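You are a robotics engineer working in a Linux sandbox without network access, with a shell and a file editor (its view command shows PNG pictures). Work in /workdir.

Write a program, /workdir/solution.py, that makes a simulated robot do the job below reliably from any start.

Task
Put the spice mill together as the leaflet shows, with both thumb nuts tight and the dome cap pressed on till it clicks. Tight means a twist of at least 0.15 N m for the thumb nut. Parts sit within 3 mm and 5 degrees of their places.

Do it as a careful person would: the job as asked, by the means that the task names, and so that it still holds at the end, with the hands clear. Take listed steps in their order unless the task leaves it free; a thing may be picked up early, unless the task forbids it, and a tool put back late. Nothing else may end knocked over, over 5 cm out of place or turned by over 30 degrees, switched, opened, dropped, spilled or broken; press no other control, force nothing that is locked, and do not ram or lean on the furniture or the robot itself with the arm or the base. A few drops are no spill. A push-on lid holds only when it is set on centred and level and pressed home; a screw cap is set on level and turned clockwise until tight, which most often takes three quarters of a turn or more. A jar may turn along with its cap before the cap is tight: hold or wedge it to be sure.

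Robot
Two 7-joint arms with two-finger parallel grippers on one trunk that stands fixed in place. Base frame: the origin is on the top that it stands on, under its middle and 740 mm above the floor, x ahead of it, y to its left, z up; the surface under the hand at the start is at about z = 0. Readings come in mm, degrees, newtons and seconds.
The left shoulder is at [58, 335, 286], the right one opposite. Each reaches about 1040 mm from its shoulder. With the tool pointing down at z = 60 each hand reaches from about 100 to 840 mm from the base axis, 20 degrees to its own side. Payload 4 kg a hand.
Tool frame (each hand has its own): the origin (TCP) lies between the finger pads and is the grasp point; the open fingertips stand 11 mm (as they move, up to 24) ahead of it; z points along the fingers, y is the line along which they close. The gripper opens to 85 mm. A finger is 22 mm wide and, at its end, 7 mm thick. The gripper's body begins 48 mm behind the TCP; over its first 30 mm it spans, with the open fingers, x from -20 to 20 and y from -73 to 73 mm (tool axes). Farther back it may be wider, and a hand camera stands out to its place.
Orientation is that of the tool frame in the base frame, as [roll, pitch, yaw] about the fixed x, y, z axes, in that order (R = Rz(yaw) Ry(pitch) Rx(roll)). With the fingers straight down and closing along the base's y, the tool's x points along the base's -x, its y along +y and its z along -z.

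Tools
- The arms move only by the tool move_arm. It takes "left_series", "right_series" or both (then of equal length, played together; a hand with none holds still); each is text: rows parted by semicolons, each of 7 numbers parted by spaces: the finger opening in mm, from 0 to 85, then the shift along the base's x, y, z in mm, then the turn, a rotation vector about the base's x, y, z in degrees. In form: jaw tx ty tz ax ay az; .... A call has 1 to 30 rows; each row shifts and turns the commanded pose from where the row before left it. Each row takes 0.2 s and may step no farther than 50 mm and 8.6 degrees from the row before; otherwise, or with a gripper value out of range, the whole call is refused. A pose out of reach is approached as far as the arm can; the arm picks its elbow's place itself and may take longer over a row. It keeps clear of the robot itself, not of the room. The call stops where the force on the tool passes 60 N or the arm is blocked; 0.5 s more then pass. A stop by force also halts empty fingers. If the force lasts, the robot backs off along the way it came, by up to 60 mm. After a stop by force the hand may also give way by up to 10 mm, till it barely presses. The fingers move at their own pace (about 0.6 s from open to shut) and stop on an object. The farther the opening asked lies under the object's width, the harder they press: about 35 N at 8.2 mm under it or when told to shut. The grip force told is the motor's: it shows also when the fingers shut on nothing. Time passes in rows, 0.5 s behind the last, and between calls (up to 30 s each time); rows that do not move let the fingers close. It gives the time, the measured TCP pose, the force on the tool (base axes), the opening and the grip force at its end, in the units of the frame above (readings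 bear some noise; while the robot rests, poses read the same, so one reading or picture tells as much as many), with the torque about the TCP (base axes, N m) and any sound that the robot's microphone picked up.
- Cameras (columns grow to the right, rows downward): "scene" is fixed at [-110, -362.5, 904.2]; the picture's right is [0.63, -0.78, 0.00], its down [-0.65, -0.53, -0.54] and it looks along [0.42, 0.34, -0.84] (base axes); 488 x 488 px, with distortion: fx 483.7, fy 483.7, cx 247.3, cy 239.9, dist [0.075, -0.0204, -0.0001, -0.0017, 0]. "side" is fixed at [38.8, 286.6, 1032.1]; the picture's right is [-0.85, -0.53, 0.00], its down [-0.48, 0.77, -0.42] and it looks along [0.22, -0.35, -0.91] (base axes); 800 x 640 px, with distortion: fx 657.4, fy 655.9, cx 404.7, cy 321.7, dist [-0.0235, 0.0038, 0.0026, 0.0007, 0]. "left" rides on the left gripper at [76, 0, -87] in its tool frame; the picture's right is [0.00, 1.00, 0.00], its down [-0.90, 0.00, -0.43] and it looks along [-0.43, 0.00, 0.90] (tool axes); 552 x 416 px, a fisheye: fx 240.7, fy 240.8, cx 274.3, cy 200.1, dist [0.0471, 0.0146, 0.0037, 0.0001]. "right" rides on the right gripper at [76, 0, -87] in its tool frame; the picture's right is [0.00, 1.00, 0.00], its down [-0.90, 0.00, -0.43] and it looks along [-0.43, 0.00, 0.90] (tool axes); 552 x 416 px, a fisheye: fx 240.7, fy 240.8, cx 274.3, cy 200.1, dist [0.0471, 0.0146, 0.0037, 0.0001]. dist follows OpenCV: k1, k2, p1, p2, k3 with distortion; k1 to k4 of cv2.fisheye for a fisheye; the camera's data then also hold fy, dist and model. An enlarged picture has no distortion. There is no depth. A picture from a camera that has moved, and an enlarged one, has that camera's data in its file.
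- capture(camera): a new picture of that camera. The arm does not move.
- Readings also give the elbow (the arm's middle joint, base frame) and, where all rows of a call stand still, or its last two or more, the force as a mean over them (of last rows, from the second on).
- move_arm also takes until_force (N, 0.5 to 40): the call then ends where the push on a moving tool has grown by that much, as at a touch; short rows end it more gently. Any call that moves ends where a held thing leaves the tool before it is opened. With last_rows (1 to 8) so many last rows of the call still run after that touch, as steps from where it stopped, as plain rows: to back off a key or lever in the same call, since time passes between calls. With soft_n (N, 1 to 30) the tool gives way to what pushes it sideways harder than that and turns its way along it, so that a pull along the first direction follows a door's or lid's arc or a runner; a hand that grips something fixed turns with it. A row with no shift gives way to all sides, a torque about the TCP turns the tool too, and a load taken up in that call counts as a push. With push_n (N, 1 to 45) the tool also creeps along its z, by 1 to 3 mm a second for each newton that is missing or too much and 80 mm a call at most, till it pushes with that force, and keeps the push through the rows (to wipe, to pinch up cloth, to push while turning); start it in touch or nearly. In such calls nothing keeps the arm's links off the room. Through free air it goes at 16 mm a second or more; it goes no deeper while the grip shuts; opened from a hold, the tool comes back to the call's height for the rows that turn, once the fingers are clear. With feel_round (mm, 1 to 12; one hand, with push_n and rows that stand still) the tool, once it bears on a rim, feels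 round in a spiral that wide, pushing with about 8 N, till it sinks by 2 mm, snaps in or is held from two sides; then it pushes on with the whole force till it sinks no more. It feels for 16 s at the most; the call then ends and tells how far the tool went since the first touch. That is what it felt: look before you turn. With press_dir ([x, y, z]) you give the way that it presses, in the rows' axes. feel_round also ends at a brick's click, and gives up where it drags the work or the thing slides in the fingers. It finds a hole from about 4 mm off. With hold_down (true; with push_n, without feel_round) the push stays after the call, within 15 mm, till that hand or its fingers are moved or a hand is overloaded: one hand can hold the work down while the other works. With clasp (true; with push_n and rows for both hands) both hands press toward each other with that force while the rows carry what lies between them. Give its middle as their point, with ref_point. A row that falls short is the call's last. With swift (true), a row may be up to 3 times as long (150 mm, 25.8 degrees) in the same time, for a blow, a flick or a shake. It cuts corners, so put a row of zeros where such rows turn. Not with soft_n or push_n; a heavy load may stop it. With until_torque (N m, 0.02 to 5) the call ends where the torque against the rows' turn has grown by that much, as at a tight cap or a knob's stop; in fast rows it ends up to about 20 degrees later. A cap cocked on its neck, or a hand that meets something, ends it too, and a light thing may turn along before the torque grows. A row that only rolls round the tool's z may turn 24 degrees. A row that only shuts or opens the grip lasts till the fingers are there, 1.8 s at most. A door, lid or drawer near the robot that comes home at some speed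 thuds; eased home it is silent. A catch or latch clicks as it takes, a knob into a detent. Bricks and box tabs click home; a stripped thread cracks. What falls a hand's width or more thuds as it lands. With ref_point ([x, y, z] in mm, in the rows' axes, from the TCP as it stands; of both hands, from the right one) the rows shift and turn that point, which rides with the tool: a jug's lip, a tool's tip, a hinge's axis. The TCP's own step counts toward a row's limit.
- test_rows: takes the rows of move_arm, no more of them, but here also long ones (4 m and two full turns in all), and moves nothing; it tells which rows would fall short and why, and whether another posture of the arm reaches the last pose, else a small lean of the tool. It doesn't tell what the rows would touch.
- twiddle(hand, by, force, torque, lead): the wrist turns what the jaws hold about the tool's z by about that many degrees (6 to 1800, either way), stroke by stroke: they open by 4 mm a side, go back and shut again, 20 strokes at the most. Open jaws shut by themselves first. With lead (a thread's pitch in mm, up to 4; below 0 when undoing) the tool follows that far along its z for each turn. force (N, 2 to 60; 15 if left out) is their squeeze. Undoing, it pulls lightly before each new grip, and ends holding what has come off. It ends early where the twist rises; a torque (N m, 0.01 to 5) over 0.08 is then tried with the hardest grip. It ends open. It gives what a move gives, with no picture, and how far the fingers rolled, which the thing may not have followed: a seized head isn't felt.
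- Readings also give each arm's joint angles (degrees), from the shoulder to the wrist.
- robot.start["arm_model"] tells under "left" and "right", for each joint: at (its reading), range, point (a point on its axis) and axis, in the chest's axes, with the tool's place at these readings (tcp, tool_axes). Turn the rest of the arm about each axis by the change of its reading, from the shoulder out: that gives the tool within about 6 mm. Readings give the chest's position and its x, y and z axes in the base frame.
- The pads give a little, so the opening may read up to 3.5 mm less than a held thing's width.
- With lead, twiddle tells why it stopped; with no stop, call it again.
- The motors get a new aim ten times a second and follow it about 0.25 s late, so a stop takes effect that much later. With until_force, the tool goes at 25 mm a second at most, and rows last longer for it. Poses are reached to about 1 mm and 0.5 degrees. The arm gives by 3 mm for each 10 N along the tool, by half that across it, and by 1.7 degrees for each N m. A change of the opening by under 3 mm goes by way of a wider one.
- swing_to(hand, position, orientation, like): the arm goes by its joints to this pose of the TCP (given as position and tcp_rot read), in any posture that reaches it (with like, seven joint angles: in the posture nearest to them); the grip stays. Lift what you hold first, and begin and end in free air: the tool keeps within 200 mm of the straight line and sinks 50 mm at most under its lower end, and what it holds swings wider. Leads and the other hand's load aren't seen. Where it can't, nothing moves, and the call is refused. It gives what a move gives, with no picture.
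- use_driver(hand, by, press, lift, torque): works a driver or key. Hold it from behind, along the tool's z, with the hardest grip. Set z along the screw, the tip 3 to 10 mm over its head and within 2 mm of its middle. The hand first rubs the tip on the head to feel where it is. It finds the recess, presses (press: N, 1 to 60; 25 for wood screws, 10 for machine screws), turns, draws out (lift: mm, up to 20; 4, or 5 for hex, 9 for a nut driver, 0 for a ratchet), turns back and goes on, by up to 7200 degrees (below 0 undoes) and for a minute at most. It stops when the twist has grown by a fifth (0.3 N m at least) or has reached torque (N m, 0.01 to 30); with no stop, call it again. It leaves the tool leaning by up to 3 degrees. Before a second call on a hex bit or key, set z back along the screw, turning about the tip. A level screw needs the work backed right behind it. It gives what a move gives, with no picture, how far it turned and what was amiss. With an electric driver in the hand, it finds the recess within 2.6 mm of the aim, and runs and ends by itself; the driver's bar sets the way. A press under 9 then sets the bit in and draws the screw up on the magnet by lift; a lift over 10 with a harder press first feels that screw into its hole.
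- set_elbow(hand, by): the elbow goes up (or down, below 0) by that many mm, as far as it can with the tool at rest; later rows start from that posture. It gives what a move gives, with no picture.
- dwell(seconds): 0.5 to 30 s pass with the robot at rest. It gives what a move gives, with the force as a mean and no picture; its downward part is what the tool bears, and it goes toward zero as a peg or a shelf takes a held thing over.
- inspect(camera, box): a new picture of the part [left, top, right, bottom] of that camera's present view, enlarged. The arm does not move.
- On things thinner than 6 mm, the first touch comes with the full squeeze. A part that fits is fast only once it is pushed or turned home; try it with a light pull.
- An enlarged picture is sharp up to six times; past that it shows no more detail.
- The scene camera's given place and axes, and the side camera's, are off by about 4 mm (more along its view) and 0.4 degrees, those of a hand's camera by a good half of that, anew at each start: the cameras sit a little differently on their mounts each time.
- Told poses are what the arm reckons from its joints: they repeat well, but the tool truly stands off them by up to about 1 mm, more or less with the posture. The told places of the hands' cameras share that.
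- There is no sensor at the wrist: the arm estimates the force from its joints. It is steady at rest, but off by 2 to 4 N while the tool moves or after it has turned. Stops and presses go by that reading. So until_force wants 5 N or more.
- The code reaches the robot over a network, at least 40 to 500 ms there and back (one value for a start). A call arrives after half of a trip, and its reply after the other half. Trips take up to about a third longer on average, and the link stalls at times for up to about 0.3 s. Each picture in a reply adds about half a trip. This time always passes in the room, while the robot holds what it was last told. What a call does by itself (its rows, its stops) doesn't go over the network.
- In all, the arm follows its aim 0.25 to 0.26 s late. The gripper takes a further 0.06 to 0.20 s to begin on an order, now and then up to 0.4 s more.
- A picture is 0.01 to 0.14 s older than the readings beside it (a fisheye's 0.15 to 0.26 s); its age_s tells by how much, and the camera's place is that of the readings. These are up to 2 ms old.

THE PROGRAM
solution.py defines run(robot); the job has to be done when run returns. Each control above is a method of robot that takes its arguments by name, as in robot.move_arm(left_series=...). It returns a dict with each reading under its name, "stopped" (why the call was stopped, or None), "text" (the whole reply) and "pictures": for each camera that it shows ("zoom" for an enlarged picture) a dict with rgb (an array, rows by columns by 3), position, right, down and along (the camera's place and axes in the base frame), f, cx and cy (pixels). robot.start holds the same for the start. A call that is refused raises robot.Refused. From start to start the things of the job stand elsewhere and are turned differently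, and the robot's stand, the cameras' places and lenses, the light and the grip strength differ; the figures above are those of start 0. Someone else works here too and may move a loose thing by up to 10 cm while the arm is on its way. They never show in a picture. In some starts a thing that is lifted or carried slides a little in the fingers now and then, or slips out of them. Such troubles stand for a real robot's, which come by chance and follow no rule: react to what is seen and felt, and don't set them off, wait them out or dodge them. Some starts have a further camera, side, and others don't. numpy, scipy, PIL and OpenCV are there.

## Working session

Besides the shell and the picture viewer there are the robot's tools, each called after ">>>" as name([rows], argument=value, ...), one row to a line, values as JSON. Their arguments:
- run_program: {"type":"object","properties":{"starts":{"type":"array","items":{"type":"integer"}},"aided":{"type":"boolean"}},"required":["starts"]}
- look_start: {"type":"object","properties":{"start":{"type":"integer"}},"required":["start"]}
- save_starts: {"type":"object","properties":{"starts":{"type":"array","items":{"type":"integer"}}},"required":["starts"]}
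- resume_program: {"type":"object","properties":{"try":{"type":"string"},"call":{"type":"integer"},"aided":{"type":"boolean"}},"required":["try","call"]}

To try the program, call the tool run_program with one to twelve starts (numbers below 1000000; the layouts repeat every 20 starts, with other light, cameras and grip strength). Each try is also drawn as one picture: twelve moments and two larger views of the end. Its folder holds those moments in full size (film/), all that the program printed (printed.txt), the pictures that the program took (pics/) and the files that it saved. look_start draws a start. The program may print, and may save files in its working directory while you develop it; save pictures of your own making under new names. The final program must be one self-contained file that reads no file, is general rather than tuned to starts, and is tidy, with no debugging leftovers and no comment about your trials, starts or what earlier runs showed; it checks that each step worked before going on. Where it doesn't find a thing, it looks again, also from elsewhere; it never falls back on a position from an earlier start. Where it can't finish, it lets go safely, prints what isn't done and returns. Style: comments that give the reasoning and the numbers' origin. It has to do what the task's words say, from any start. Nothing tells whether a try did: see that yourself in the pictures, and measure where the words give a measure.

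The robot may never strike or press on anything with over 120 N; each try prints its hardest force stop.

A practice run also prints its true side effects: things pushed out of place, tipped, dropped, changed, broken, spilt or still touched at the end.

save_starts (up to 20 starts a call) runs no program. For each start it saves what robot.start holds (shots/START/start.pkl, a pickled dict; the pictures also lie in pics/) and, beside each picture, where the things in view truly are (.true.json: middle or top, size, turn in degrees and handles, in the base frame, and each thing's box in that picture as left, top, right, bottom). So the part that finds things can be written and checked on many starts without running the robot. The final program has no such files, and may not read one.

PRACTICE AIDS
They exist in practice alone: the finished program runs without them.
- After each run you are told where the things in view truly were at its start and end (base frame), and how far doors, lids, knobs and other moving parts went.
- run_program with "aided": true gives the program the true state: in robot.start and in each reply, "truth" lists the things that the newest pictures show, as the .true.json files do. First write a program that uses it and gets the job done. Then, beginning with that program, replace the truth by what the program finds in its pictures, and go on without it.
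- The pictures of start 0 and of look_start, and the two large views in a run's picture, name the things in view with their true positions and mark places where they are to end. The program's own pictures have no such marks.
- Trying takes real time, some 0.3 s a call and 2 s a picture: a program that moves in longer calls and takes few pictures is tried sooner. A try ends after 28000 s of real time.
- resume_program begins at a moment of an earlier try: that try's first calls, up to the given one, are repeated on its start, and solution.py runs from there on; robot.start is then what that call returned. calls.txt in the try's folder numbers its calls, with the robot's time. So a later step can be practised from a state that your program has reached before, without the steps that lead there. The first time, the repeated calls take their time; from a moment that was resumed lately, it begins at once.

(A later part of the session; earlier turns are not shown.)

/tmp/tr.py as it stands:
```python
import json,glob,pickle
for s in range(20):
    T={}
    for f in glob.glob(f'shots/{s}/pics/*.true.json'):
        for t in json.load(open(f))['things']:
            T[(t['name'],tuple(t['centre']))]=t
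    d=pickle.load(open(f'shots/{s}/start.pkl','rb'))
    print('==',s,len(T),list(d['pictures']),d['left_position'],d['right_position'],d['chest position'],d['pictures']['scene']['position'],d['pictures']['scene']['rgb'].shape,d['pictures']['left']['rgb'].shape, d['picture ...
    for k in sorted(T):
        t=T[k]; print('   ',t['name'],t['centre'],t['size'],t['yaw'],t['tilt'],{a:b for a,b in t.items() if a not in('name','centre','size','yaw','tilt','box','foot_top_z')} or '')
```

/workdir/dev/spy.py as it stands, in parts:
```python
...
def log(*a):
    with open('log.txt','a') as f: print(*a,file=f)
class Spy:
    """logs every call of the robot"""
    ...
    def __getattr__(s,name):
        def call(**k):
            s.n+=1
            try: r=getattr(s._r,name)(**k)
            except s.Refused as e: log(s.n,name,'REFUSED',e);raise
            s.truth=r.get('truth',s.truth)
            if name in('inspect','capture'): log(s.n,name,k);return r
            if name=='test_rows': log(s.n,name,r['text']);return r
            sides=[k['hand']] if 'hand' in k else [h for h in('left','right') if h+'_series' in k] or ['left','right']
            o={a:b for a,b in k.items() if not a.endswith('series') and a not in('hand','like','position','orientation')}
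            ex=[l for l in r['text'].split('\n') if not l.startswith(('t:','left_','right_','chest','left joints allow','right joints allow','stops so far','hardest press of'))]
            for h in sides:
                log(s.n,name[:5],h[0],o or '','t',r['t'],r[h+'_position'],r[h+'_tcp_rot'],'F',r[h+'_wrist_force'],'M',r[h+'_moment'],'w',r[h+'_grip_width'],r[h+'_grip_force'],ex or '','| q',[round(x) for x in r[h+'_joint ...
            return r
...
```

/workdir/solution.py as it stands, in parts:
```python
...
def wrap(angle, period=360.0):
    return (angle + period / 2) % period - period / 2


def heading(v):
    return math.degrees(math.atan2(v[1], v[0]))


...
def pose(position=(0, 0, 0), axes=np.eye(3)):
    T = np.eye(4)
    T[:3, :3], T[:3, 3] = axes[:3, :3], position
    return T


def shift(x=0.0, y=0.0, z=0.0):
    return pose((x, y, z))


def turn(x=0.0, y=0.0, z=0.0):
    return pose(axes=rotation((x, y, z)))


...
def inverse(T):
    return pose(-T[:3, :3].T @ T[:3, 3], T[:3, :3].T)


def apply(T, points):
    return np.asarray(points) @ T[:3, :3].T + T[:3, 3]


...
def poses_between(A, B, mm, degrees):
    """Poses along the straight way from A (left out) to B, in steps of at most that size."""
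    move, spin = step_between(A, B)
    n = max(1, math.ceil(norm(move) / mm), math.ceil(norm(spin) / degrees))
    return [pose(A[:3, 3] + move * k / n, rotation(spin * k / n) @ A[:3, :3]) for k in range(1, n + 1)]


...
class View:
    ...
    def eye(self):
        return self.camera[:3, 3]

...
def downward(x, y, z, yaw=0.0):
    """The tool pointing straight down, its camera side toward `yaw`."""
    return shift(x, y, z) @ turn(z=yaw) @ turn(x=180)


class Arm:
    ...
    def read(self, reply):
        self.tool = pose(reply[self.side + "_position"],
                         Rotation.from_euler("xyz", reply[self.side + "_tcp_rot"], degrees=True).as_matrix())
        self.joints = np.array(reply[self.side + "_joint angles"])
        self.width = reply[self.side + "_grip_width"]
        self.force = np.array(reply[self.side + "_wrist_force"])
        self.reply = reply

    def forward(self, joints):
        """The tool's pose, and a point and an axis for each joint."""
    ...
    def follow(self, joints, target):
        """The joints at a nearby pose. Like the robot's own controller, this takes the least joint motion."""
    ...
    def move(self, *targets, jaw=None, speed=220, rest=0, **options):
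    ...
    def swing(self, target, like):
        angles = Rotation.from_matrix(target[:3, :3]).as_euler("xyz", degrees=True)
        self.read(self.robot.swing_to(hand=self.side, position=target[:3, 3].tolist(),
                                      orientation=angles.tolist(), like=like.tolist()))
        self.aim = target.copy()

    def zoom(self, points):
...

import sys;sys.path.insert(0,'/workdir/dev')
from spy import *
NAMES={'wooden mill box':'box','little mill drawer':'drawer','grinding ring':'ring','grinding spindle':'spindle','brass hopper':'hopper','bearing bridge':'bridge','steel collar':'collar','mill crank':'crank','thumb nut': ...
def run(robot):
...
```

View /tmp/lay.png

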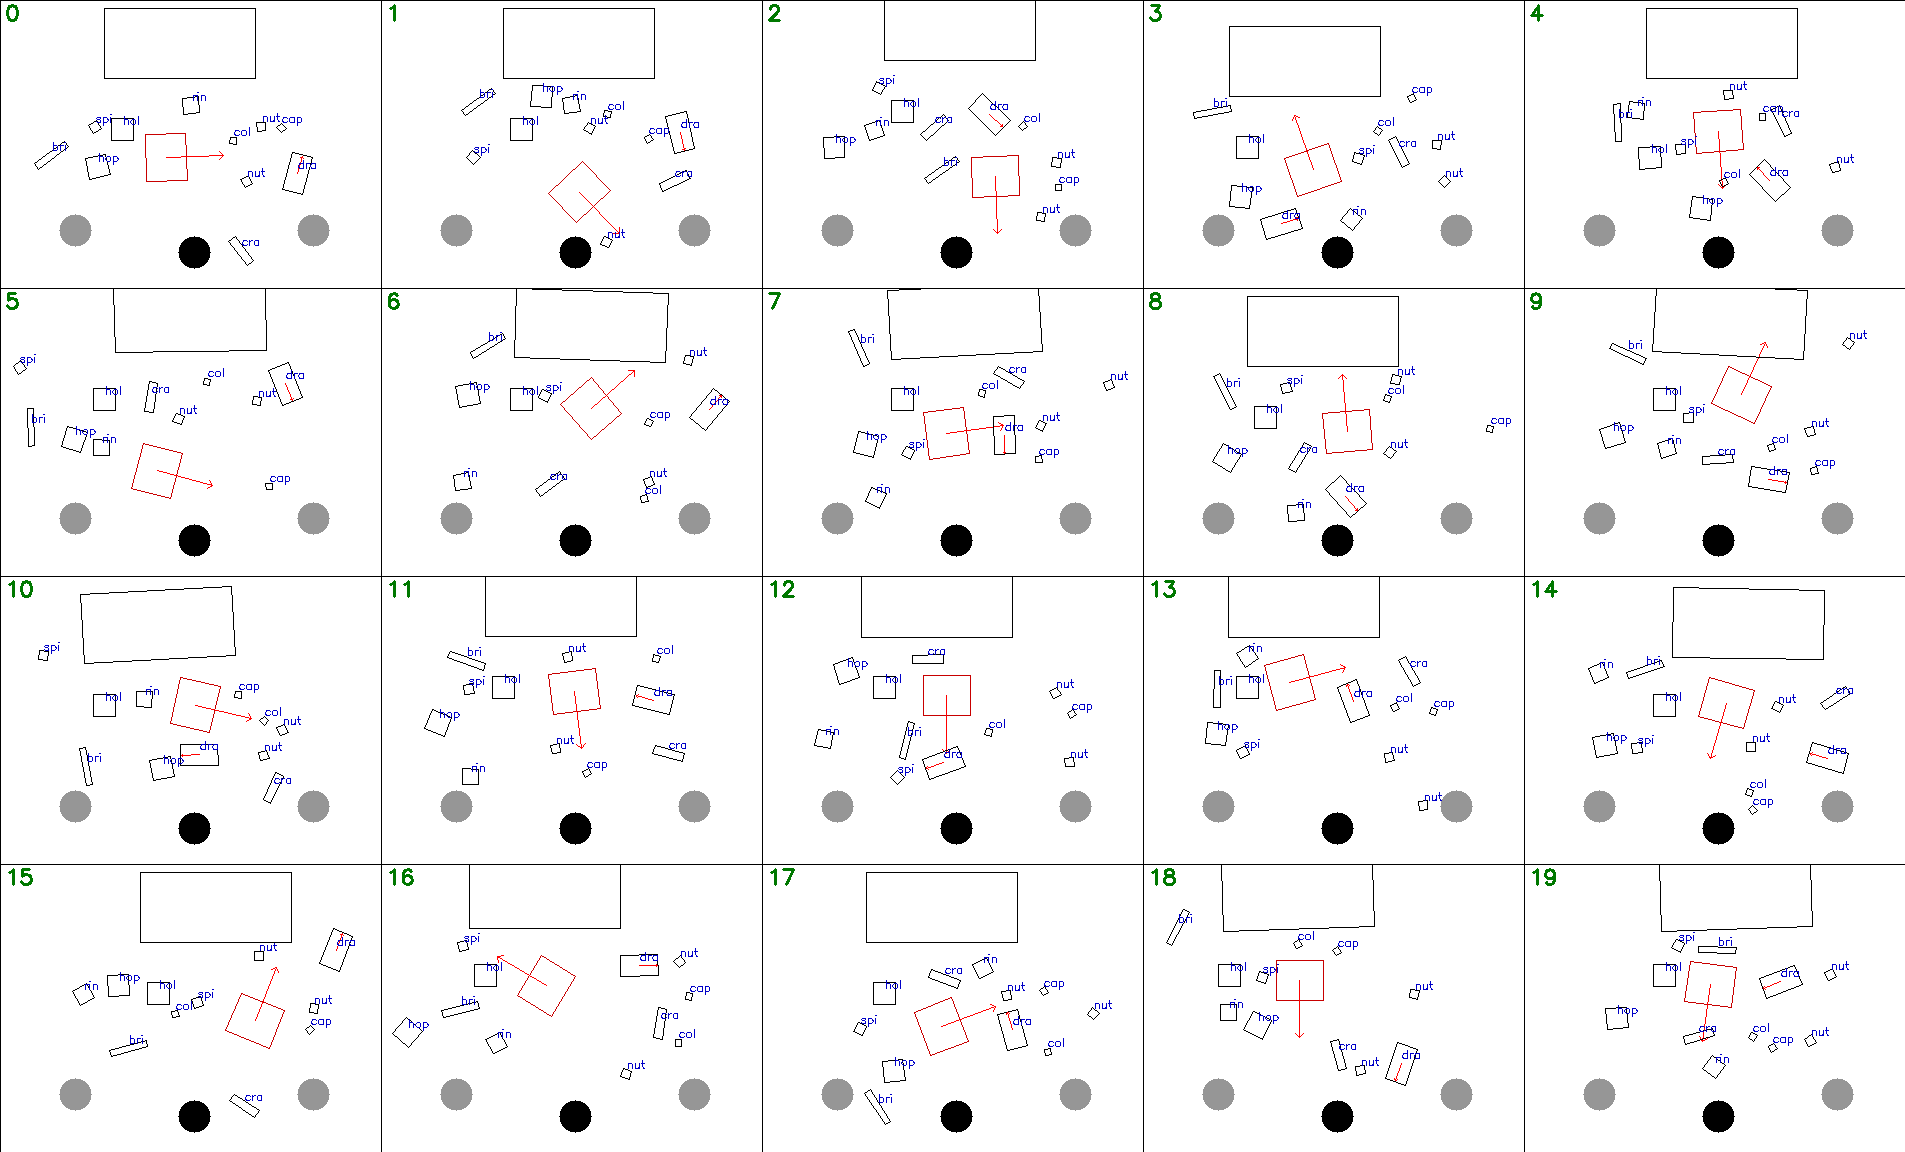

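```bash
cd /workdir; python3 /tmp/tr.py 2>/dev/null | grep -A13 '== 14'; cat > dev/e5.py <<'E'
import sys;sys.path.insert(0,'/workdir/dev')
from spy import *
NAMES={'wooden mill box':'box','little mill drawer':'drawer','grinding ring':'ring','grinding spindle':'spindle','brass hopper':'hopper','bearing bridge':'bridge','steel collar':'collar','mill crank':'crank','thumb nut':'nut','dome cap':'cap','spindle holder':'holder'}
def run(robot):
    robot=Spy(robot);D=[]
    L,R=Arm(robot,'left'),Arm(robot,'right')
    def tr(n,k=0):
        t=[t for t in robot.truth if NAMES.get(t['name'])==n][k]
        T=shift(t['centre'][0],t['centre'][1],t['foot_top_z'][0])@turn(z=t['yaw'])
        return T@shift(-33) if n=='crank' else T
    def tell(*ns):
        robot.dwell(seconds=.5)
        for t in robot.truth:
            if NAMES.get(t['name']) in ns+('box',): log('   TRUTH',{a:b for a,b in t.items() if a not in('box','size')})
    ball=lambda c,r:np.array(c)+r*np.r_[np.eye(3),-np.eye(3)]
    for A in (L,R): A.home=downward(430,A.sign*330,330)
    def via(A,T):
        # yaw the way round that passes the arm's outward direction
        a,b=heading(A.aim[:3,0]),heading(T[:3,0]);c=-A.sign*30
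        a,b=c+wrap(a-c),c+wrap(b-c)
        p,q=A.aim[:3,3],T[:3,3]
        A.move(pose([p[0],p[1],260],A.aim),*[downward(*(p+(q-p)*k/3)[:2],260,a+(b-a)*k/3) for k in(1,2,3)],T)
    def pick(A,n,z,w,xy=(0,0),yaws=(0,180),k=0):
        P=tr(n,k);c=-A.sign*30
        G=min((P@downward(*xy,z,y) for y in yaws),key=lambda G:abs(wrap(heading(G[:3,0])-c)))
        A.jaw=w+16;via(A,shift(z=50)@G);A.move(G,speed=100,rest=1);A.move(jaw=max(0,w-20));A.move(shift(z=40)@G,speed=100);tell(n)
        return inverse(P)@G
    def put(A,n,H,goal,up,yaws=(0,),**o):
        c=-A.sign*50
        G=min((tr('box')@goal@turn(z=y)@H for y in yaws),key=lambda G:abs(wrap(heading(G[:3,0])-c)))
        via(A,shift(z=up)@G);tell(n)
        A.move(shift(z=-3)@G,until_force=6,speed=25);log('   left to go',A.tool[2,3]-G[2,3]);tell(n)
        return G
    def drop(A,n):
        A.move(jaw=A.width+12);A.move(shift(z=60)@A.aim,speed=100);tell(n)
        D.append((n,A.zoom(ball(apply(tr('box'),[0,0,90]),60))))
    if robot.start['t']<1:
        for A in (L,R): A.move(pose([430,A.sign*300,380],A.aim))
        for A in (L,R):
            q=np.array([0,10,0,90,0,80,0.]);T=A.forward(q)[0]
            for P in poses_between(T,A.home,20,8): q=A.follow(q,P)
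            A.swing(A.home,q)
        H=pick(R,'drawer',25,58,(0,-30),(-90,))
        G=tr('box')@shift(0,-20.5,11)@H
        via(R,tr('box')@shift(0,-110,11)@H);tell('drawer')
        R.move(tr('box')@shift(0,-32,11)@H,speed=25,until_force=6);tell('drawer')
        R.move(jaw=70);R.move(tr('box')@shift(0,-80,11)@H);R.move(jaw=0);tell('drawer');R.move(tr('box')@shift(0,-20.5-33.5+3,11)@H,speed=25,until_force=6);tell('drawer')
        R.move(tr('box')@shift(0,-80,11)@H)
        via(R,R.home)
        H=pick(L,'ring',27,44,yaws=range(0,360,30));put(L,'ring',H,shift(z=52)@turn(z=-heading(H[:3,0])),15,(0,180));drop(L,'ring')
        H=pick(L,'spindle',90,8,yaws=range(0,360,90));put(L,'spindle',H,shift(z=47),35,range(0,360,90));drop(L,'spindle')
        H=pick(L,'hopper',50,58,yaws=range(0,360,30));put(L,'hopper',H,shift(z=59)@turn(z=-heading(H[:3,0])),70,(0,180));drop(L,'hopper')
        H=pick(L,'bridge',25.5,18);put(L,'bridge',H,shift(z=104.5),60,(0,180));drop(L,'bridge')
        via(L,L.home)
    pickle.dump(D,open('D.pkl','wb'))
E
cat src/[1-5]*.py dev/e5.py > solution.py
```

```text
== 14 13 ['scene', 'right', 'left', 'side'] [452.1, 302.4, 358.2] [456.5, -60.5, 283.9] [-0.1, 0.0, 285.8] [ 379.8 -686.   766.3] (488, 488, 3) (416, 552, 3) 240.7 [60.0, 330.0, -128.3]
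    bearing bridge [440.0, 203.0, 5.0] [104.0, 18.0, 9.0] 109.0 0 
    brass hopper [229.0, 315.0, 22.0] [58.0, 58.0, 45.0] -168.0 0 
    dome cap [50.0, -95.0, 9.0] [18.0, 18.0, 17.0] 130.0 0 
    grinding ring [431.0, 333.0, 10.0] [44.0, 44.0, 20.0] -158.0 0 
    grinding spindle [222.0, 226.0, 54.0] [27.0, 27.0, 108.0] -176.0 0 
    leaflet [567.0, -83.0, 133.0] [420.0, 193.0, 265.0] -91.0 0 
    little mill drawer [194.0, -304.0, 18.0] [58.0, 105.0, 36.0] 164.0 0 
    mill crank [361.0, -326.0, 19.0] [84.0, 23.0, 38.0] 124.0 0 
    spindle holder [340.0, 150.0, 8.0] [60.0, 60.0, 16.0] -90.0 0 
    steel collar [99.0, -87.0, 11.0] [18.0, 18.0, 22.0] -16.0 0 
    thumb nut [225.0, -91.0, 7.0] [24.0, 24.0, 14.0] 1.0 0 
    thumb nut [336.0, -164.0, 7.0] [24.0, 24.0, 14.0] -30.0 0 
    wooden mill box [347.0, -22.0, 62.0] [130.0, 112.0, 124.0] -106.0 0 
```

>>> run_program(starts=[14], aided=true)

```text
start 14: the program ran to its end; ended at 150 s after 74 calls; force stops 0; side effects: none; picture: runs/008_start14/film.png
truly, at the start (base frame, mm): wooden mill box middle [347.0, -22.0, 62.0], turned -106.0 degrees; little mill drawer middle [194.0, -304.0, 18.0], turned 164.0 degrees; grinding ring middle [431.0, 333.0, 10.0], turned -158.0 degrees; grinding spindle middle [222.0, 226.0, 54.0], turned -176.0 degrees; brass hopper middle [229.0, 315.0, 22.0], turned -168.0 degrees; bearing bridge middle [440.0, 203.0, 5.0], turned 109.0 degrees; steel collar middle [99.0, -87.0, 11.0], turned -16.0 degrees; mill crank middle [361.0, -326.0, 19.0], turned 124.0 degrees; thumb nut middle [225.0, -91.0, 7.0], turned 1.0 degrees; thumb nut middle [336.0, -164.0, 7.0], turned -30.0 degrees; dome cap middle [50.0, -95.0, 9.0], turned 130.0 degrees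; leaflet middle [567.0, -83.0, 133.0], turned -91.0 degrees; spindle holder middle [340.0, 150.0, 8.0], turned -90.0 degrees
truly, at the end (base frame, mm): wooden mill box middle [347.0, -22.0, 62.0], turned -106.0 degrees; little mill drawer middle [194.0, -304.0, 18.0], turned 164.0 degrees; grinding ring middle [347.0, -22.0, 62.0], turned 133.0 degrees; grinding spindle middle [346.0, -22.0, 100.0], turned 164.0 degrees; brass hopper middle [229.0, 315.0, 22.0], turned -168.0 degrees; bearing bridge middle [346.0, -22.0, 110.0], turned 74.0 degrees; steel collar middle [99.0, -87.0, 11.0], turned -16.0 degrees; mill crank middle [361.0, -326.0, 19.0], turned 124.0 degrees; thumb nut middle [225.0, -91.0, 7.0], turned 1.0 degrees; thumb nut middle [336.0, -164.0, 7.0], turned -30.0 degrees; dome cap middle [50.0, -95.0, 9.0], turned 130.0 degrees; leaflet middle [567.0, -83.0, 133.0], turned -91.0 degrees; spindle holder middle [340.0, 150.0, 8.0], turned -90.0 degrees
```

```bash
cd /workdir; cut -c1-260 runs/008_start14/log.txt | grep -v "mill box" | sed 's/, /,/g'
```

```text
1 move_ l  t 0.8 [430.0,299.8,379.4] [180.0,0.3,180.0] F [1.3,1.0,0.9] M [-0.18,0.25,-0.03] w 85.3 0.1  | q [-50,27,-86,83,27,94,146]
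2 move_ r  t 2.7 [430.0,-301.0,380.6] [179.8,0.1,180.0] F [-1.9,-1.4,-0.8] M [0.0,-0.14,-0.02] w 85.3 0.0  | q [-2,8,-7,84,1,88,175]
3 swing l  t 10.9 [430.1,330.4,329.5] [-180.0,0.1,0.2] F [0.5,0.6,3.3] M [0.04,0.39,0.16] w 85.3 0.1  | q [-2,9,-2,93,0,78,0]
4 swing r  t 20.5 [429.8,-329.6,329.9] [179.9,0.1,0.2] F [-3.4,-1.6,2.3] M [0.28,-0.61,0.16] w 85.3 0.1  | q [0,8,1,93,0,79,0]
5 move_ r  t 24.5 [202.3,-275.1,160.0] [-179.8,0.0,74.1] F [-2.6,-1.6,0.5] M [0.17,-0.65,0.2] w 73.9 0.1 ['right hand out of reach,approached as far as the arm can: row 14 (row 14: joint 4 at its end (1 is at the shoulder); short by 11.0 mm and 0.0 de
6 move_ r  t 25.5 [202.6,-275.0,157.5] [-179.8,0.0,74.1] F [-2.6,-2.0,1.2] M [0.24,-0.58,0.25] w 73.9 0.0 ['right hand out of reach,approached as far as the arm can: row 1 (row 1: joint 4 at its end (1 is at the shoulder); short by 17.0 mm and 0.0 deg
7 move_ r  t 26.8 [202.7,-275.0,157.5] [-179.8,0.0,74.1] F [-2.5,-2.0,1.1] M [0.26,-0.54,0.21] w 38.0 0.1  | q [-25,-9,-38,145,-8,42,67]
8 move_ r  t 27.8 [203.0,-274.8,155.7] [-179.8,0.0,74.0] F [-1.7,-1.6,2.1] M [0.21,-0.41,0.12] w 38.0 0.1 ['right hand out of reach,approached as far as the arm can: row 1 (row 1: joint 4 at its end (1 is at the shoulder); short by 16.0 mm and 0.0 deg
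9 dwell l {'seconds': 0.5} t 29.0 [430.1,330.4,329.5] [-180.0,0.0,0.2] F [1.1,0.0,3.4] M [0.03,0.5,0.2] w 85.3 0.1  | q [-2,9,-2,93,0,78,0]
9 dwell r {'seconds': 0.5} t 29.0 [203.0,-274.7,155.7] [-179.8,0.0,74.1] F [-1.8,-1.6,2.2] M [0.18,-0.42,0.14] w 38.0 0.1  | q [-33,-9,-45,145,-10,42,70]
   TRUTH {'name': 'little mill drawer','centre': [194.0,-304.0,18.0],'yaw': 164.0,'tilt': 0,'foot_top_z': [0.0,36.0]}
10 move_ r  t 34.0 [212.2,16.8,36.2] [-179.8,0.4,164.1] F [-1.3,1.1,0.9] M [-0.16,0.07,0.24] w 38.0 0.1  | q [36,45,-46,118,53,40,48]
11 dwell l {'seconds': 0.5} t 35.2 [430.1,330.5,329.5] [-180.0,0.0,0.2] F [2.2,1.3,4.2] M [-0.22,0.66,0.24] w 85.3 0.0  | q [-2,9,-2,93,0,78,0]
11 dwell r {'seconds': 0.5} t 35.2 [212.3,16.8,36.1] [-179.9,0.4,164.0] F [-1.0,0.6,0.6] M [-0.08,0.08,0.24] w 38.0 0.1  | q [36,45,-45,118,53,40,47]
   TRUTH {'name': 'little mill drawer','centre': [194.0,-304.0,18.0],'yaw': 164.0,'tilt': 0,'foot_top_z': [0.0,36.0]}
12 move_ r {'until_force': 6} t 39.0 [287.7,-3.3,35.8] [-179.9,0.3,164.0] F [-0.9,-0.2,-0.2] M [-0.14,-0.16,-0.13] w 38.0 0.1  | q [25,47,-46,114,52,42,60]
13 dwell l {'seconds': 0.5} t 40.2 [430.1,330.5,329.5] [-180.0,0.0,0.2] F [3.4,2.0,3.3] M [-0.31,0.81,0.28] w 85.3 0.1  | q [-2,9,-2,93,0,78,0]
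13 dwell r {'seconds': 0.5} t 40.2 [287.6,-3.4,35.9] [-179.9,0.4,164.0] F [-0.5,-0.2,0.1] M [-0.14,-0.16,-0.11] w 38.0 0.0  | q [25,47,-46,114,52,42,60]
   TRUTH {'name': 'little mill drawer','centre': [194.0,-304.0,18.0],'yaw': 164.0,'tilt': 0,'foot_top_z': [0.0,36.0]}
14 move_ r  t 41.5 [287.5,-3.4,35.9] [-179.9,0.4,164.0] F [-0.6,-0.1,-0.2] M [-0.15,-0.15,-0.13] w 69.9 0.1  | q [25,47,-46,114,52,42,60]
15 move_ r  t 42.6 [241.3,9.1,36.7] [-179.9,0.5,164.0] F [1.4,-0.8,-0.3] M [0.15,-0.06,-0.12] w 69.9 0.1  | q [32,46,-45,117,53,41,52]
16 move_ r  t 44.0 [241.5,9.3,36.4] [-179.9,0.4,164.0] F [1.3,-1.0,0.0] M [0.09,0.01,-0.1] w 0.0 19.3  | q [31,46,-45,117,52,41,52]
17 dwell l {'seconds': 0.5} t 45.2 [430.1,330.5,329.5] [-180.0,0.0,0.2] F [2.0,1.3,4.2] M [-0.2,0.59,0.3] w 85.3 0.1  | q [-2,9,-2,93,0,78,0]
17 dwell r {'seconds': 0.5} t 45.2 [241.5,9.3,36.4] [-179.9,0.4,164.0] F [1.5,-0.8,0.0] M [0.05,0.02,-0.1] w 0.0 18.8  | q [31,46,-45,117,52,41,52]
   TRUTH {'name': 'little mill drawer','centre': [194.0,-304.0,18.0],'yaw': 164.0,'tilt': 0,'foot_top_z': [0.0,36.0]}
18 move_ r {'until_force': 6} t 47.1 [269.2,2.1,36.3] [-179.9,0.4,164.0] F [-2.1,-0.2,-1.0] M [-0.13,-0.27,-0.07] w 0.0 19.0  | q [27,46,-46,115,52,42,57]
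19 dwell l {'seconds': 0.5} t 48.3 [430.1,330.5,329.5] [-180.0,0.0,0.2] F [1.5,1.2,3.6] M [-0.18,0.53,0.3] w 85.3 0.0  | q [-2,9,-2,93,0,78,0]
19 dwell r {'seconds': 0.5} t 48.3 [269.1,2.1,36.4] [-179.9,0.4,164.0] F [-1.9,-0.7,-0.8] M [-0.01,-0.23,-0.07] w 0.0 18.6  | q [27,46,-46,115,52,42,57]
   TRUTH {'name': 'little mill drawer','centre': [194.0,-304.0,18.0],'yaw': 164.0,'tilt': 0,'foot_top_z': [0.0,36.0]}
20 move_ r  t 49.2 [241.7,9.6,36.1] [-179.8,0.6,164.0] F [-2.3,-0.8,0.3] M [0.17,-0.35,-0.2] w 0.0 19.6  | q [32,46,-45,117,52,41,52]
21 move_ r  t 55.7 [430.2,-328.8,330.0] [-179.7,0.1,-0.2] F [-2.4,-2.9,1.0] M [0.5,-0.45,-0.03] w 0.0 19.0  | q [-23,10,-28,92,4,79,-5]
22 move_ l  t 58.9 [431.1,332.9,76.8] [179.8,0.1,-37.9] F [0.4,1.5,3.3] M [-0.11,0.34,0.26] w 60.5 0.0  | q [-4,29,-4,119,3,32,35]
23 move_ l  t 60.4 [431.0,332.5,26.7] [179.9,0.1,-37.9] F [0.3,0.0,2.4] M [0.12,0.21,0.16] w 60.5 0.1  | q [-3,36,-3,121,4,23,34]
24 move_ l  t 61.7 [430.8,332.4,26.6] [179.9,0.1,-37.9] F [0.2,0.2,3.5] M [0.03,0.22,0.11] w 44.1 25.2  | q [-3,36,-3,121,4,23,34]
25 move_ l  t 62.8 [431.4,333.5,66.9] [179.9,0.0,-37.8] F [-1.8,0.4,0.3] M [0.14,0.01,0.15] w 44.1 25.7  | q [-4,31,-4,119,4,30,35]
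26 dwell l {'seconds': 0.5} t 64.0 [431.4,333.3,67.1] [179.9,0.1,-37.9] F [-0.5,0.8,0.2] M [0.08,0.23,0.18] w 44.1 25.7  | q [-4,31,-4,119,4,30,35]
26 dwell r {'seconds': 0.5} t 64.0 [430.1,-328.6,329.7] [-179.7,0.3,0.0] F [-2.6,-3.7,1.6] M [0.53,-0.58,0.01] w 0.0 18.8  | q [-23,10,-28,92,5,79,-5]
   TRUTH {'name': 'grinding ring','centre': [431.0,334.0,50.0],'yaw': -158.0,'tilt': 0,'foot_top_z': [40.0,60.0]}
27 move_ l  t 68.4 [346.7,-21.9,93.8] [-179.9,0.0,-106.2] F [0.4,0.7,3.9] M [-0.02,0.27,0.09] w 44.1 26.1  | q [34,37,-25,102,21,45,37]
28 dwell l {'seconds': 0.5} t 69.5 [347.0,-21.6,94.1] [-179.9,0.0,-106.1] F [-0.7,0.5,2.9] M [-0.01,0.12,0.06] w 44.1 25.9  | q [34,37,-25,102,21,46,37]
28 dwell r {'seconds': 0.5} t 69.5 [430.1,-328.6,329.7] [-179.7,0.3,0.0] F [-2.7,-3.3,1.1] M [0.47,-0.55,-0.04] w 0.0 19.5  | q [-23,10,-28,92,5,79,-5]
   TRUTH {'name': 'grinding ring','centre': [347.0,-21.0,77.0],'yaw': 133.0,'tilt': 0,'foot_top_z': [67.0,87.0]}
29 move_ l {'until_force': 6} t 71.3 [346.8,-21.8,81.9] [-180.0,0.0,-106.0] F [2.1,0.0,-1.1] M [0.03,0.41,0.07] w 44.1 25.3 ["stopped in row 4 (left hand): the force on the tool changed by as much as was asked; the commanded pose now lies on the row's 
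   left to go 2.900000000000034
30 dwell l {'seconds': 0.5} t 72.4 [347.3,-21.9,82.0] [-180.0,-0.1,-106.1] F [0.4,-1.2,-1.6] M [-0.02,0.37,0.04] w 44.1 25.2  | q [35,39,-24,102,22,44,36]
30 dwell r {'seconds': 0.5} t 72.4 [430.1,-328.6,329.7] [-179.7,0.3,0.0] F [-2.3,-3.4,1.0] M [0.48,-0.47,-0.05] w 0.0 19.3  | q [-23,10,-28,92,5,79,-5]
   TRUTH {'name': 'grinding ring','centre': [347.0,-21.0,65.0],'yaw': 133.0,'tilt': 0,'foot_top_z': [55.0,75.0]}
31 move_ l  t 74.0 [347.6,-21.6,81.8] [-180.0,-0.1,-106.0] F [2.2,0.1,-3.0] M [-0.01,0.38,0.06] w 56.5 0.1  | q [35,39,-24,102,22,44,36]
32 move_ l  t 75.3 [347.3,-21.5,142.4] [-179.9,-0.1,-106.0] F [-1.8,-0.7,-1.1] M [0.1,-0.26,-0.1] w 56.5 0.0  | q [32,33,-27,99,18,53,39]
33 dwell l {'seconds': 0.5} t 76.5 [347.3,-21.6,141.7] [-180.0,-0.1,-106.0] F [-0.4,-0.2,-1.5] M [0.05,-0.06,-0.1] w 56.5 0.1  | q [33,33,-27,98,18,53,39]
33 dwell r {'seconds': 0.5} t 76.5 [430.1,-328.6,329.7] [-179.7,0.3,0.0] F [-1.9,-3.0,1.2] M [0.48,-0.42,-0.06] w 0.0 19.7  | q [-23,10,-28,92,5,79,-5]
   TRUTH {'name': 'grinding ring','centre': [347.0,-21.0,62.0],'yaw': 133.0,'tilt': 0,'foot_top_z': [52.0,72.0]}
34 inspect {'camera': 'left','box': [193,116,363,286]}
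35 move_ l  t 81.6 [222.7,226.0,140.3] [-179.9,0.1,3.9] F [-1.5,1.0,0.6] M [-0.17,0.0,0.16] w 24.4 0.1  | q [16,2,-16,142,1,36,-37]
36 move_ l  t 83.1 [223.5,226.3,112.1] [-180.0,0.0,3.9] F [0.4,-0.1,0.5] M [-0.01,0.16,0.13] w 24.4 0.2 ['left hand out of reach,approached as far as the arm can: row 2 (row 2: joint 4 at its end (1 is at the shoulder); short by 5.0 mm and 0.0 degrees
37 move_ l  t 84.4 [224.0,225.4,113.8] [-180.0,0.0,3.9] F [1.3,-1.6,6.1] M [0.15,0.23,0.16] w 5.2 24.3  | q [-13,13,-52,145,22,29,-61]
38 move_ l  t 85.4 [221.4,225.3,129.8] [-180.0,0.0,3.9] F [2.2,-0.7,-3.5] M [0.11,0.51,0.2] w 5.2 24.1  | q [-21,9,-58,143,14,33,-53]
39 dwell l {'seconds': 0.5} t 86.6 [221.6,225.4,129.9] [-180.0,0.0,3.9] F [1.9,-0.5,-3.3] M [0.09,0.47,0.19] w 5.2 24.6  | q [-21,9,-58,143,14,33,-52]
39 dwell r {'seconds': 0.5} t 86.6 [430.1,-328.5,329.7] [-179.7,0.3,0.0] F [-2.7,-2.5,1.3] M [0.42,-0.64,-0.04] w 0.0 18.9  | q [-23,10,-28,92,5,79,-5]
   TRUTH {'name': 'grinding spindle','centre': [221.0,226.0,70.0],'yaw': -176.0,'tilt': 0,'foot_top_z': [16.0,124.0]}
40 move_ l  t 90.9 [346.3,-23.5,171.5] [-180.0,-0.2,-16.2] F [-0.6,0.2,-1.4] M [0.25,0.05,0.23] w 5.2 25.0  | q [19,38,-52,96,33,63,-64]
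41 dwell l {'seconds': 0.5} t 92.1 [346.3,-23.1,172.0] [-180.0,-0.2,-16.1] F [0.1,0.3,-0.4] M [0.19,0.2,0.2] w 5.2 24.1  | q [19,38,-52,96,33,63,-64]
41 dwell r {'seconds': 0.5} t 92.1 [430.1,-328.5,329.7] [-179.7,0.3,0.0] F [-3.2,-1.2,2.3] M [0.26,-0.58,0.01] w 0.0 18.9  | q [-23,10,-28,92,5,79,-5]
   TRUTH {'name': 'grinding spindle','centre': [346.0,-22.0,112.0],'yaw': 164.0,'tilt': 0,'foot_top_z': [58.0,165.0]}
42 move_ l {'until_force': 6} t 93.7 [347.0,-23.3,160.7] [-180.0,-0.2,-16.1] F [1.7,-1.5,-0.3] M [0.16,0.08,-0.04] w 5.2 24.6 ["stopped in row 5 (left hand): the force on the tool changed by as much as was asked; the commanded pose now lies on the row'
   left to go 23.700000000000017
43 dwell l {'seconds': 0.5} t 94.9 [347.0,-23.4,160.7] [-180.0,-0.2,-16.1] F [1.4,-1.1,-0.4] M [0.13,0.03,-0.04] w 5.2 24.0  | q [19,39,-51,96,34,61,-65]
43 dwell r {'seconds': 0.5} t 94.9 [430.1,-328.6,329.7] [-179.7,0.3,0.0] F [-3.0,-1.8,1.9] M [0.36,-0.59,-0.01] w 0.0 19.0  | q [-23,10,-28,92,5,79,-5]
   TRUTH {'name': 'grinding spindle','centre': [346.0,-23.0,100.0],'yaw': 164.0,'tilt': 0,'foot_top_z': [46.0,154.0]}
44 move_ l  t 96.0 [347.0,-23.4,160.5] [-180.0,-0.2,-16.1] F [2.0,-1.5,0.0] M [0.13,0.11,-0.07] w 16.8 0.0  | q [19,39,-51,96,34,61,-65]
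45 move_ l  t 97.3 [346.6,-22.8,221.5] [-180.0,-0.3,-16.1] F [1.1,-2.9,-3.1] M [0.24,0.03,0.02] w 16.8 0.0  | q [18,34,-53,91,29,70,-61]
46 dwell l {'seconds': 0.5} t 98.5 [346.5,-22.9,220.5] [-180.0,-0.2,-16.1] F [0.8,-1.7,-3.2] M [0.11,0.0,0.04] w 16.8 0.1  | q [18,34,-53,91,29,70,-61]
46 dwell r {'seconds': 0.5} t 98.5 [430.1,-328.6,329.7] [-179.7,0.3,0.0] F [-3.2,-2.7,1.3] M [0.47,-0.63,-0.04] w 0.0 19.3  | q [-23,10,-28,92,5,79,-5]
   TRUTH {'name': 'grinding spindle','centre': [346.0,-22.0,100.0],'yaw': 164.0,'tilt': 0,'foot_top_z': [47.0,154.0]}
47 inspect {'camera': 'left','box': [216,110,334,229]}
48 move_ l  t 103.8 [228.9,315.5,138.7] [-180.0,0.3,-17.9] F [1.1,-0.5,1.0] M [-0.15,0.06,0.01] w 74.3 0.1 ['left hand out of reach,approached as far as the arm can: row 14 (row 14: joint 4 at its end (1 is at the shoulder); short by 39.0 mm and 0.0 d
49 move_ l  t 104.6 [229.0,315.5,138.8] [-180.0,0.3,-17.9] F [1.5,-1.2,0.8] M [-0.04,0.11,0.0] w 74.3 0.1 ['left hand out of reach,approached as far as the arm can: row 1 (row 1: joint 4 at its end (1 is at the shoulder); short by 18.0 mm and 0.0 degr
50 move_ l  t 105.9 [229.0,315.5,138.7] [-180.0,0.3,-17.9] F [1.3,-1.3,0.9] M [-0.04,0.08,-0.01] w 38.4 0.1  | q [-37,0,-40,145,0,35,14]
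51 move_ l  t 106.8 [229.0,315.5,138.8] [-180.0,0.3,-17.9] F [1.2,-1.3,1.0] M [-0.04,0.09,0.0] w 38.4 0.1 ['left hand out of reach,approached as far as the arm can: row 1 (row 1: joint 4 at its end (1 is at the shoulder); short by 16.0 mm and 0.0 degr
52 dwell l {'seconds': 0.5} t 108.0 [229.0,315.5,138.8] [-180.0,0.3,-17.9] F [0.7,-1.3,0.9] M [-0.05,0.02,-0.02] w 38.4 0.0  | q [-37,0,-40,145,0,35,14]
52 dwell r {'seconds': 0.5} t 108.0 [430.1,-328.6,329.7] [-179.7,0.3,0.0] F [-3.0,-2.4,0.5] M [0.33,-0.6,-0.01] w 0.0 18.9  | q [-23,10,-28,92,5,79,-5]
   TRUTH {'name': 'brass hopper','centre': [229.0,315.0,22.0],'yaw': -168.0,'tilt': 0,'foot_top_z': [0.0,45.0]}
53 move_ l  t 112.3 [346.3,-22.0,179.0] [-179.9,0.0,-106.1] F [2.1,0.0,-1.9] M [-0.31,0.09,-0.2] w 38.4 0.0  | q [17,39,-55,95,35,65,24]
54 dwell l {'seconds': 0.5} t 113.4 [346.4,-21.6,179.6] [-179.8,-0.1,-106.0] F [1.5,-0.2,-2.7] M [-0.32,-0.01,-0.22] w 38.4 0.1  | q [17,38,-55,95,34,65,24]
54 dwell r {'seconds': 0.5} t 113.4 [430.1,-328.5,329.7] [-179.7,0.3,0.0] F [-3.2,-2.7,1.0] M [0.37,-0.62,0.1] w 0.0 18.8  | q [-23,10,-28,92,5,79,-5]
   TRUTH {'name': 'brass hopper','centre': [229.0,315.0,22.0],'yaw': -168.0,'tilt': 0,'foot_top_z': [0.0,45.0]}
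55 move_ l {'until_force': 6} t 117.1 [346.5,-21.8,105.8] [-179.9,-0.1,-106.1] F [-0.9,-0.6,3.8] M [0.15,-0.04,0.15] w 38.4 0.1  | q [20,44,-50,100,40,55,20]
   left to go -3.1999999999999744
56 dwell l {'seconds': 0.5} t 118.3 [346.7,-21.7,105.9] [-179.8,-0.1,-106.0] F [-0.6,-0.9,3.0] M [0.19,-0.01,0.16] w 38.4 0.0  | q [20,44,-50,100,40,55,20]
56 dwell r {'seconds': 0.5} t 118.3 [430.1,-328.6,329.7] [-179.7,0.3,0.0] F [-2.9,-2.7,1.8] M [0.38,-0.56,0.12] w 0.0 20.0  | q [-23,10,-28,92,5,79,-5]
   TRUTH {'name': 'brass hopper','centre': [229.0,315.0,22.0],'yaw': -168.0,'tilt': 0,'foot_top_z': [0.0,45.0]}
57 move_ l  t 119.4 [346.6,-21.8,105.9] [-179.8,-0.1,-106.0] F [-1.2,-0.9,2.9] M [0.2,-0.11,0.16] w 50.4 0.0  | q [20,44,-50,100,40,55,20]
58 move_ l  t 120.7 [346.6,-21.7,166.1] [-179.8,-0.2,-106.0] F [-1.2,1.5,-2.2] M [-0.23,-0.09,0.26] w 50.4 0.0  | q [18,39,-54,96,35,62,24]
59 dwell l {'seconds': 0.5} t 121.9 [346.2,-21.6,165.5] [-179.9,-0.1,-106.0] F [-1.0,1.2,-0.2] M [-0.19,-0.06,0.21] w 50.4 0.1  | q [18,39,-54,96,35,63,24]
59 dwell r {'seconds': 0.5} t 121.9 [430.1,-328.6,329.7] [-179.7,0.3,0.0] F [-2.8,-2.8,1.0] M [0.41,-0.51,0.11] w 0.0 18.5  | q [-23,10,-28,92,5,79,-5]
   TRUTH {'name': 'brass hopper','centre': [229.0,315.0,22.0],'yaw': -168.0,'tilt': 0,'foot_top_z': [0.0,45.0]}
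60 inspect {'camera': 'left','box': [202,114,352,265]}
61 move_ l  t 125.8 [439.5,204.0,74.9] [180.0,-0.1,-71.0] F [-1.3,-1.3,1.7] M [0.27,-0.13,0.17] w 34.4 0.1  | q [-9,39,-40,113,37,42,17]
62 move_ l  t 127.3 [439.5,203.3,24.4] [180.0,-0.1,-71.1] F [-0.9,0.4,2.1] M [0.08,-0.14,0.16] w 34.4 0.1  | q [-5,44,-34,114,43,34,13]
63 move_ l  t 128.6 [439.6,203.4,24.6] [180.0,-0.1,-71.1] F [-0.3,-0.7,3.2] M [0.26,-0.06,0.15] w 18.1 25.6  | q [-5,44,-34,114,43,34,13]
64 move_ l  t 129.6 [439.5,203.4,65.2] [180.0,-0.1,-71.1] F [0.2,-1.0,-0.6] M [0.09,0.17,0.16] w 18.1 25.7  | q [-9,40,-40,113,39,41,16]
65 dwell l {'seconds': 0.5} t 130.8 [439.5,203.2,64.8] [180.0,-0.1,-71.1] F [0.5,-0.4,-0.6] M [0.03,0.2,0.15] w 18.1 25.4  | q [-9,40,-40,113,39,41,16]
65 dwell r {'seconds': 0.5} t 130.8 [430.1,-328.6,329.7] [-179.7,0.3,0.0] F [-2.5,-3.3,0.1] M [0.55,-0.4,0.02] w 0.0 18.8  | q [-23,10,-27,92,5,79,-5]
   TRUTH {'name': 'bearing bridge','centre': [439.0,203.0,45.0],'yaw': 109.0,'tilt': 0,'foot_top_z': [40.0,49.0]}
66 move_ l  t 134.2 [346.1,-21.8,189.3] [-179.8,-0.3,-106.0] F [-2.5,-0.7,1.2] M [0.2,-0.29,0.0] w 18.1 25.6  | q [17,38,-55,94,33,66,25]
67 dwell l {'seconds': 0.5} t 135.4 [346.2,-21.8,189.3] [179.9,0.2,-106.0] F [-2.3,-3.4,-0.3] M [0.6,-0.22,-0.09] w 18.1 25.9  | q [17,38,-55,94,33,66,25]
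67 dwell r {'seconds': 0.5} t 135.4 [430.1,-328.6,329.7] [-179.7,0.3,0.0] F [-3.1,-2.2,0.5] M [0.39,-0.49,-0.08] w 0.0 19.1  | q [-23,10,-27,92,5,79,-5]
   TRUTH {'name': 'bearing bridge','centre': [346.0,-22.0,168.0],'yaw': 74.0,'tilt': 0,'foot_top_z': [163.0,173.0]}
68 move_ l {'until_force': 6} t 138.9 [346.5,-21.2,130.9] [179.9,0.2,-106.0] F [2.7,2.8,2.3] M [-0.34,0.24,0.22] w 18.1 25.5 ["stopped in row 13 (left hand): the force on the tool changed by as much as was asked; the commanded pose now lies on the row'
   left to go 0.9000000000000341
69 dwell l {'seconds': 0.5} t 140.1 [346.6,-21.3,130.9] [179.9,0.2,-106.0] F [2.6,2.6,2.2] M [-0.31,0.24,0.21] w 18.1 25.6  | q [19,42,-52,99,38,59,21]
69 dwell r {'seconds': 0.5} t 140.1 [430.1,-328.6,329.7] [-179.7,0.3,0.0] F [-2.8,-3.0,0.5] M [0.53,-0.42,0.01] w 0.0 19.0  | q [-23,10,-27,92,5,79,-5]
   TRUTH {'name': 'bearing bridge','centre': [346.0,-22.0,110.0],'yaw': 74.0,'tilt': 0,'foot_top_z': [105.0,114.0]}
70 move_ l  t 141.7 [346.6,-21.3,130.8] [179.9,0.2,-106.0] F [3.2,2.6,1.2] M [-0.36,0.34,0.21] w 30.4 0.1  | q [19,42,-52,99,38,59,21]
71 move_ l  t 142.9 [347.1,-21.7,191.1] [180.0,0.1,-106.0] F [2.8,4.7,-1.1] M [-0.74,0.37,0.19] w 30.4 0.1  | q [17,38,-56,94,33,67,25]
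72 dwell l {'seconds': 0.5} t 144.1 [346.9,-22.0,190.8] [179.9,0.2,-106.0] F [3.0,3.4,-2.1] M [-0.6,0.41,0.16] w 30.4 0.1  | q [17,38,-56,94,33,67,25]
72 dwell r {'seconds': 0.5} t 144.1 [430.1,-328.6,329.7] [-179.7,0.3,0.0] F [-3.0,-3.4,1.1] M [0.58,-0.5,-0.04] w 0.0 19.2  | q [-23,10,-27,92,5,79,-5]
   TRUTH {'name': 'bearing bridge','centre': [346.0,-22.0,110.0],'yaw': 74.0,'tilt': 0,'foot_top_z': [105.0,114.0]}
73 inspect {'camera': 'left','box': [209,111,344,246]}
74 move_ l  t 149.6 [430.4,328.2,330.0] [-179.9,-0.1,0.2] F [3.3,4.3,1.7] M [-0.55,0.67,0.15] w 30.4 0.1  | q [-28,11,-34,92,6,79,-7]
```

```bash
cd /workdir; python3 - <<'E'
s=open('dev/spy.py').read()
s=s.replace("""                log(s.n,name[:5],h[0],o or '','t',r['t'],r[h+'_position'],r[h+'_tcp_rot'],'F',r[h+'_wrist_force'],'M',r[h+'_moment'],'w',r[h+'_grip_width'],r[h+'_grip_force'],ex or '','| q',[round(x) for x in r[h+'_joint angles']])""",
"""                f=lambda v:','.join(f'{x:g}' for x in v)
                log(s.n,name[:2],h[0],' '.join(f'{a}={b}' for a,b in o.items()),'t%.0f'%r['t'],f(r[h+'_position']),f(r[h+'_tcp_rot']),'F'+f(r[h+'_wrist_force']),'Mz%g'%r[h+'_moment'][2],'w%g/%.0f'%(r[h+'_grip_width'],r[h+'_grip_force']),' / '.join(ex).replace('the force on the tool changed by as much as was asked','FORCE').replace("the commanded pose now lies on the row's",'..'),'| q',f([round(x) for x in r[h+'_joint angles']]))""")
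s=s.replace("if name=='test_rows'","if name=='dwell': return r\n            if name=='test_rows'")
open('dev/spy.py','w').write(s)
s=open('dev/e5.py').read()
s=s.replace("""            if NAMES.get(t['name']) in ns+('box',): log('   TRUTH',{a:b for a,b in t.items() if a not in('box','size')})""",
"""            k=(t['name'],*t['centre'],t['yaw'],t['tilt'],*t['foot_top_z'])
            if k not in seen and seen0: log('   TRUTH',*k)
            seen.add(k)
        seen0.append(1)
    seen=set();seen0=[];tell()""")
a=s.index("        H=pick(R,'drawer'");b=s.index("        H=pick(L,'ring'")
s=s[:a]+s[a:b].replace('R.','L.').replace('(R,','(L,')+s[b:]
s=s.replace("H=pick(L,'ring',27","H=pick(L,'ring',32")
s=s.replace("        H=pick(L,'spindle',90,8,yaws=range(0,360,90));put(L,'spindle',H,shift(z=47),35,range(0,360,90));drop(L,'spindle')",
"        via(L,L.home)\n        H=pick(R,'spindle',90,8,yaws=range(0,360,90));put(R,'spindle',H,shift(z=47),35,range(0,360,90));drop(R,'spindle')")
s=s.replace("H=pick(L,'hopper',50,58,yaws=range(0,360,30));put(L,'hopper',H,shift(z=59)@turn(z=-heading(H[:3,0])),70,(0,180));drop(L,'hopper')",
"H=pick(R,'hopper',52,58,yaws=range(0,360,30));put(R,'hopper',H,shift(z=59)@turn(z=-heading(H[:3,0])),70,(0,180));drop(R,'hopper');via(R,R.home)")
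s=s.replace("""        via(L,L.home)
    pickle""","""        via(L,L.home)
        log('BRIDGE DONE',robot.n)
    for k,x in((0,-42),(1,42)):
        H=pick(R,'nut',28.5,24,yaws=range(0,360,30),k=k);put(R,'nut',H,shift(x,0,114),20,range(0,360,30))
        for i in range(3):
            r=robot.twiddle(hand='right',by=1080,lead=1,torque=.2);R.read(r);R.aim=R.tool.copy();tell()
            if 'tight' in r['text'] or 'rose' in r['text']: break
        drop(R,'nut')
    H=pick(R,'collar',30,18,yaws=range(0,360,30));put(R,'collar',H,shift(z=114)@turn(z=-heading(H[:3,0])),50,(0,180));drop(R,'collar')
    log('COLLAR DONE',robot.n)
    H=pick(R,'crank',25.5,16,(15,0),(180,));put(R,'crank',H,shift(z=136)@turn(z=wrap(heading(tr('spindle')[:3,0])-heading(tr('box')[:3,0]),90)),28);drop(R,'crank')
    via(R,R.home)
    H=pick(L,'cap',25.5,18,yaws=(-130-75,));put(L,'cap',H,shift(z=145),20,range(0,360,30))
    L.move(rest=6,push_n=20);tell();L.move(rest=6,push_n=35);tell();drop(L,'cap')
    via(L,L.home)
    pickle""")
open('dev/e5.py','w').write(s)
E
cat src/[1-5]*.py dev/e5.py > solution.py
```

```text
(no output)
```

>>> run_program(starts=[14], aided=true)

```text
start 14: the program ran to its end; ended at 486 s after 161 calls; force stops 0; side effects: none; picture: runs/009_start14/film.png
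truly, at the start (base frame, mm): wooden mill box middle [347.0, -22.0, 62.0], turned -106.0 degrees; little mill drawer middle [194.0, -304.0, 18.0], turned 164.0 degrees; grinding ring middle [431.0, 333.0, 10.0], turned -158.0 degrees; grinding spindle middle [222.0, 226.0, 54.0], turned -176.0 degrees; brass hopper middle [229.0, 315.0, 22.0], turned -168.0 degrees; bearing bridge middle [440.0, 203.0, 5.0], turned 109.0 degrees; steel collar middle [99.0, -87.0, 11.0], turned -16.0 degrees; mill crank middle [361.0, -326.0, 19.0], turned 124.0 degrees; thumb nut middle [225.0, -91.0, 7.0], turned 1.0 degrees; thumb nut middle [336.0, -164.0, 7.0], turned -30.0 degrees; dome cap middle [50.0, -95.0, 9.0], turned 130.0 degrees; leaflet middle [567.0, -83.0, 133.0], turned -91.0 degrees; spindle holder middle [340.0, 150.0, 8.0], turned -90.0 degrees
truly, at the end (base frame, mm): wooden mill box middle [350.0, -23.0, 62.0], turned -106.0 degrees; little mill drawer middle [189.0, -59.0, 35.0], turned -61.0 degrees; grinding ring middle [350.0, 357.0, 10.0], turned -166.0 degrees; grinding spindle middle [350.0, -24.0, 100.0], turned -105.0 degrees; brass hopper middle [361.0, -22.0, 82.0], turned -144.0 degrees; bearing bridge middle [350.0, -24.0, 110.0], turned 74.0 degrees; steel collar middle [350.0, -24.0, 125.0], turned 8.0 degrees; mill crank middle [336.0, -292.0, 11.0], turned 53.0 degrees; thumb nut middle [224.0, -91.0, 7.0], turned -10.0 degrees; thumb nut middle [338.0, -64.0, 121.0], turned -40.0 degrees; dome cap middle [350.0, -24.0, 155.0], turned 162.0 degrees; spindle holder middle [340.0, 150.0, 8.0], turned -90.0 degrees; leaflet middle [567.0, -83.0, 133.0], turned -91.0 degrees
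```

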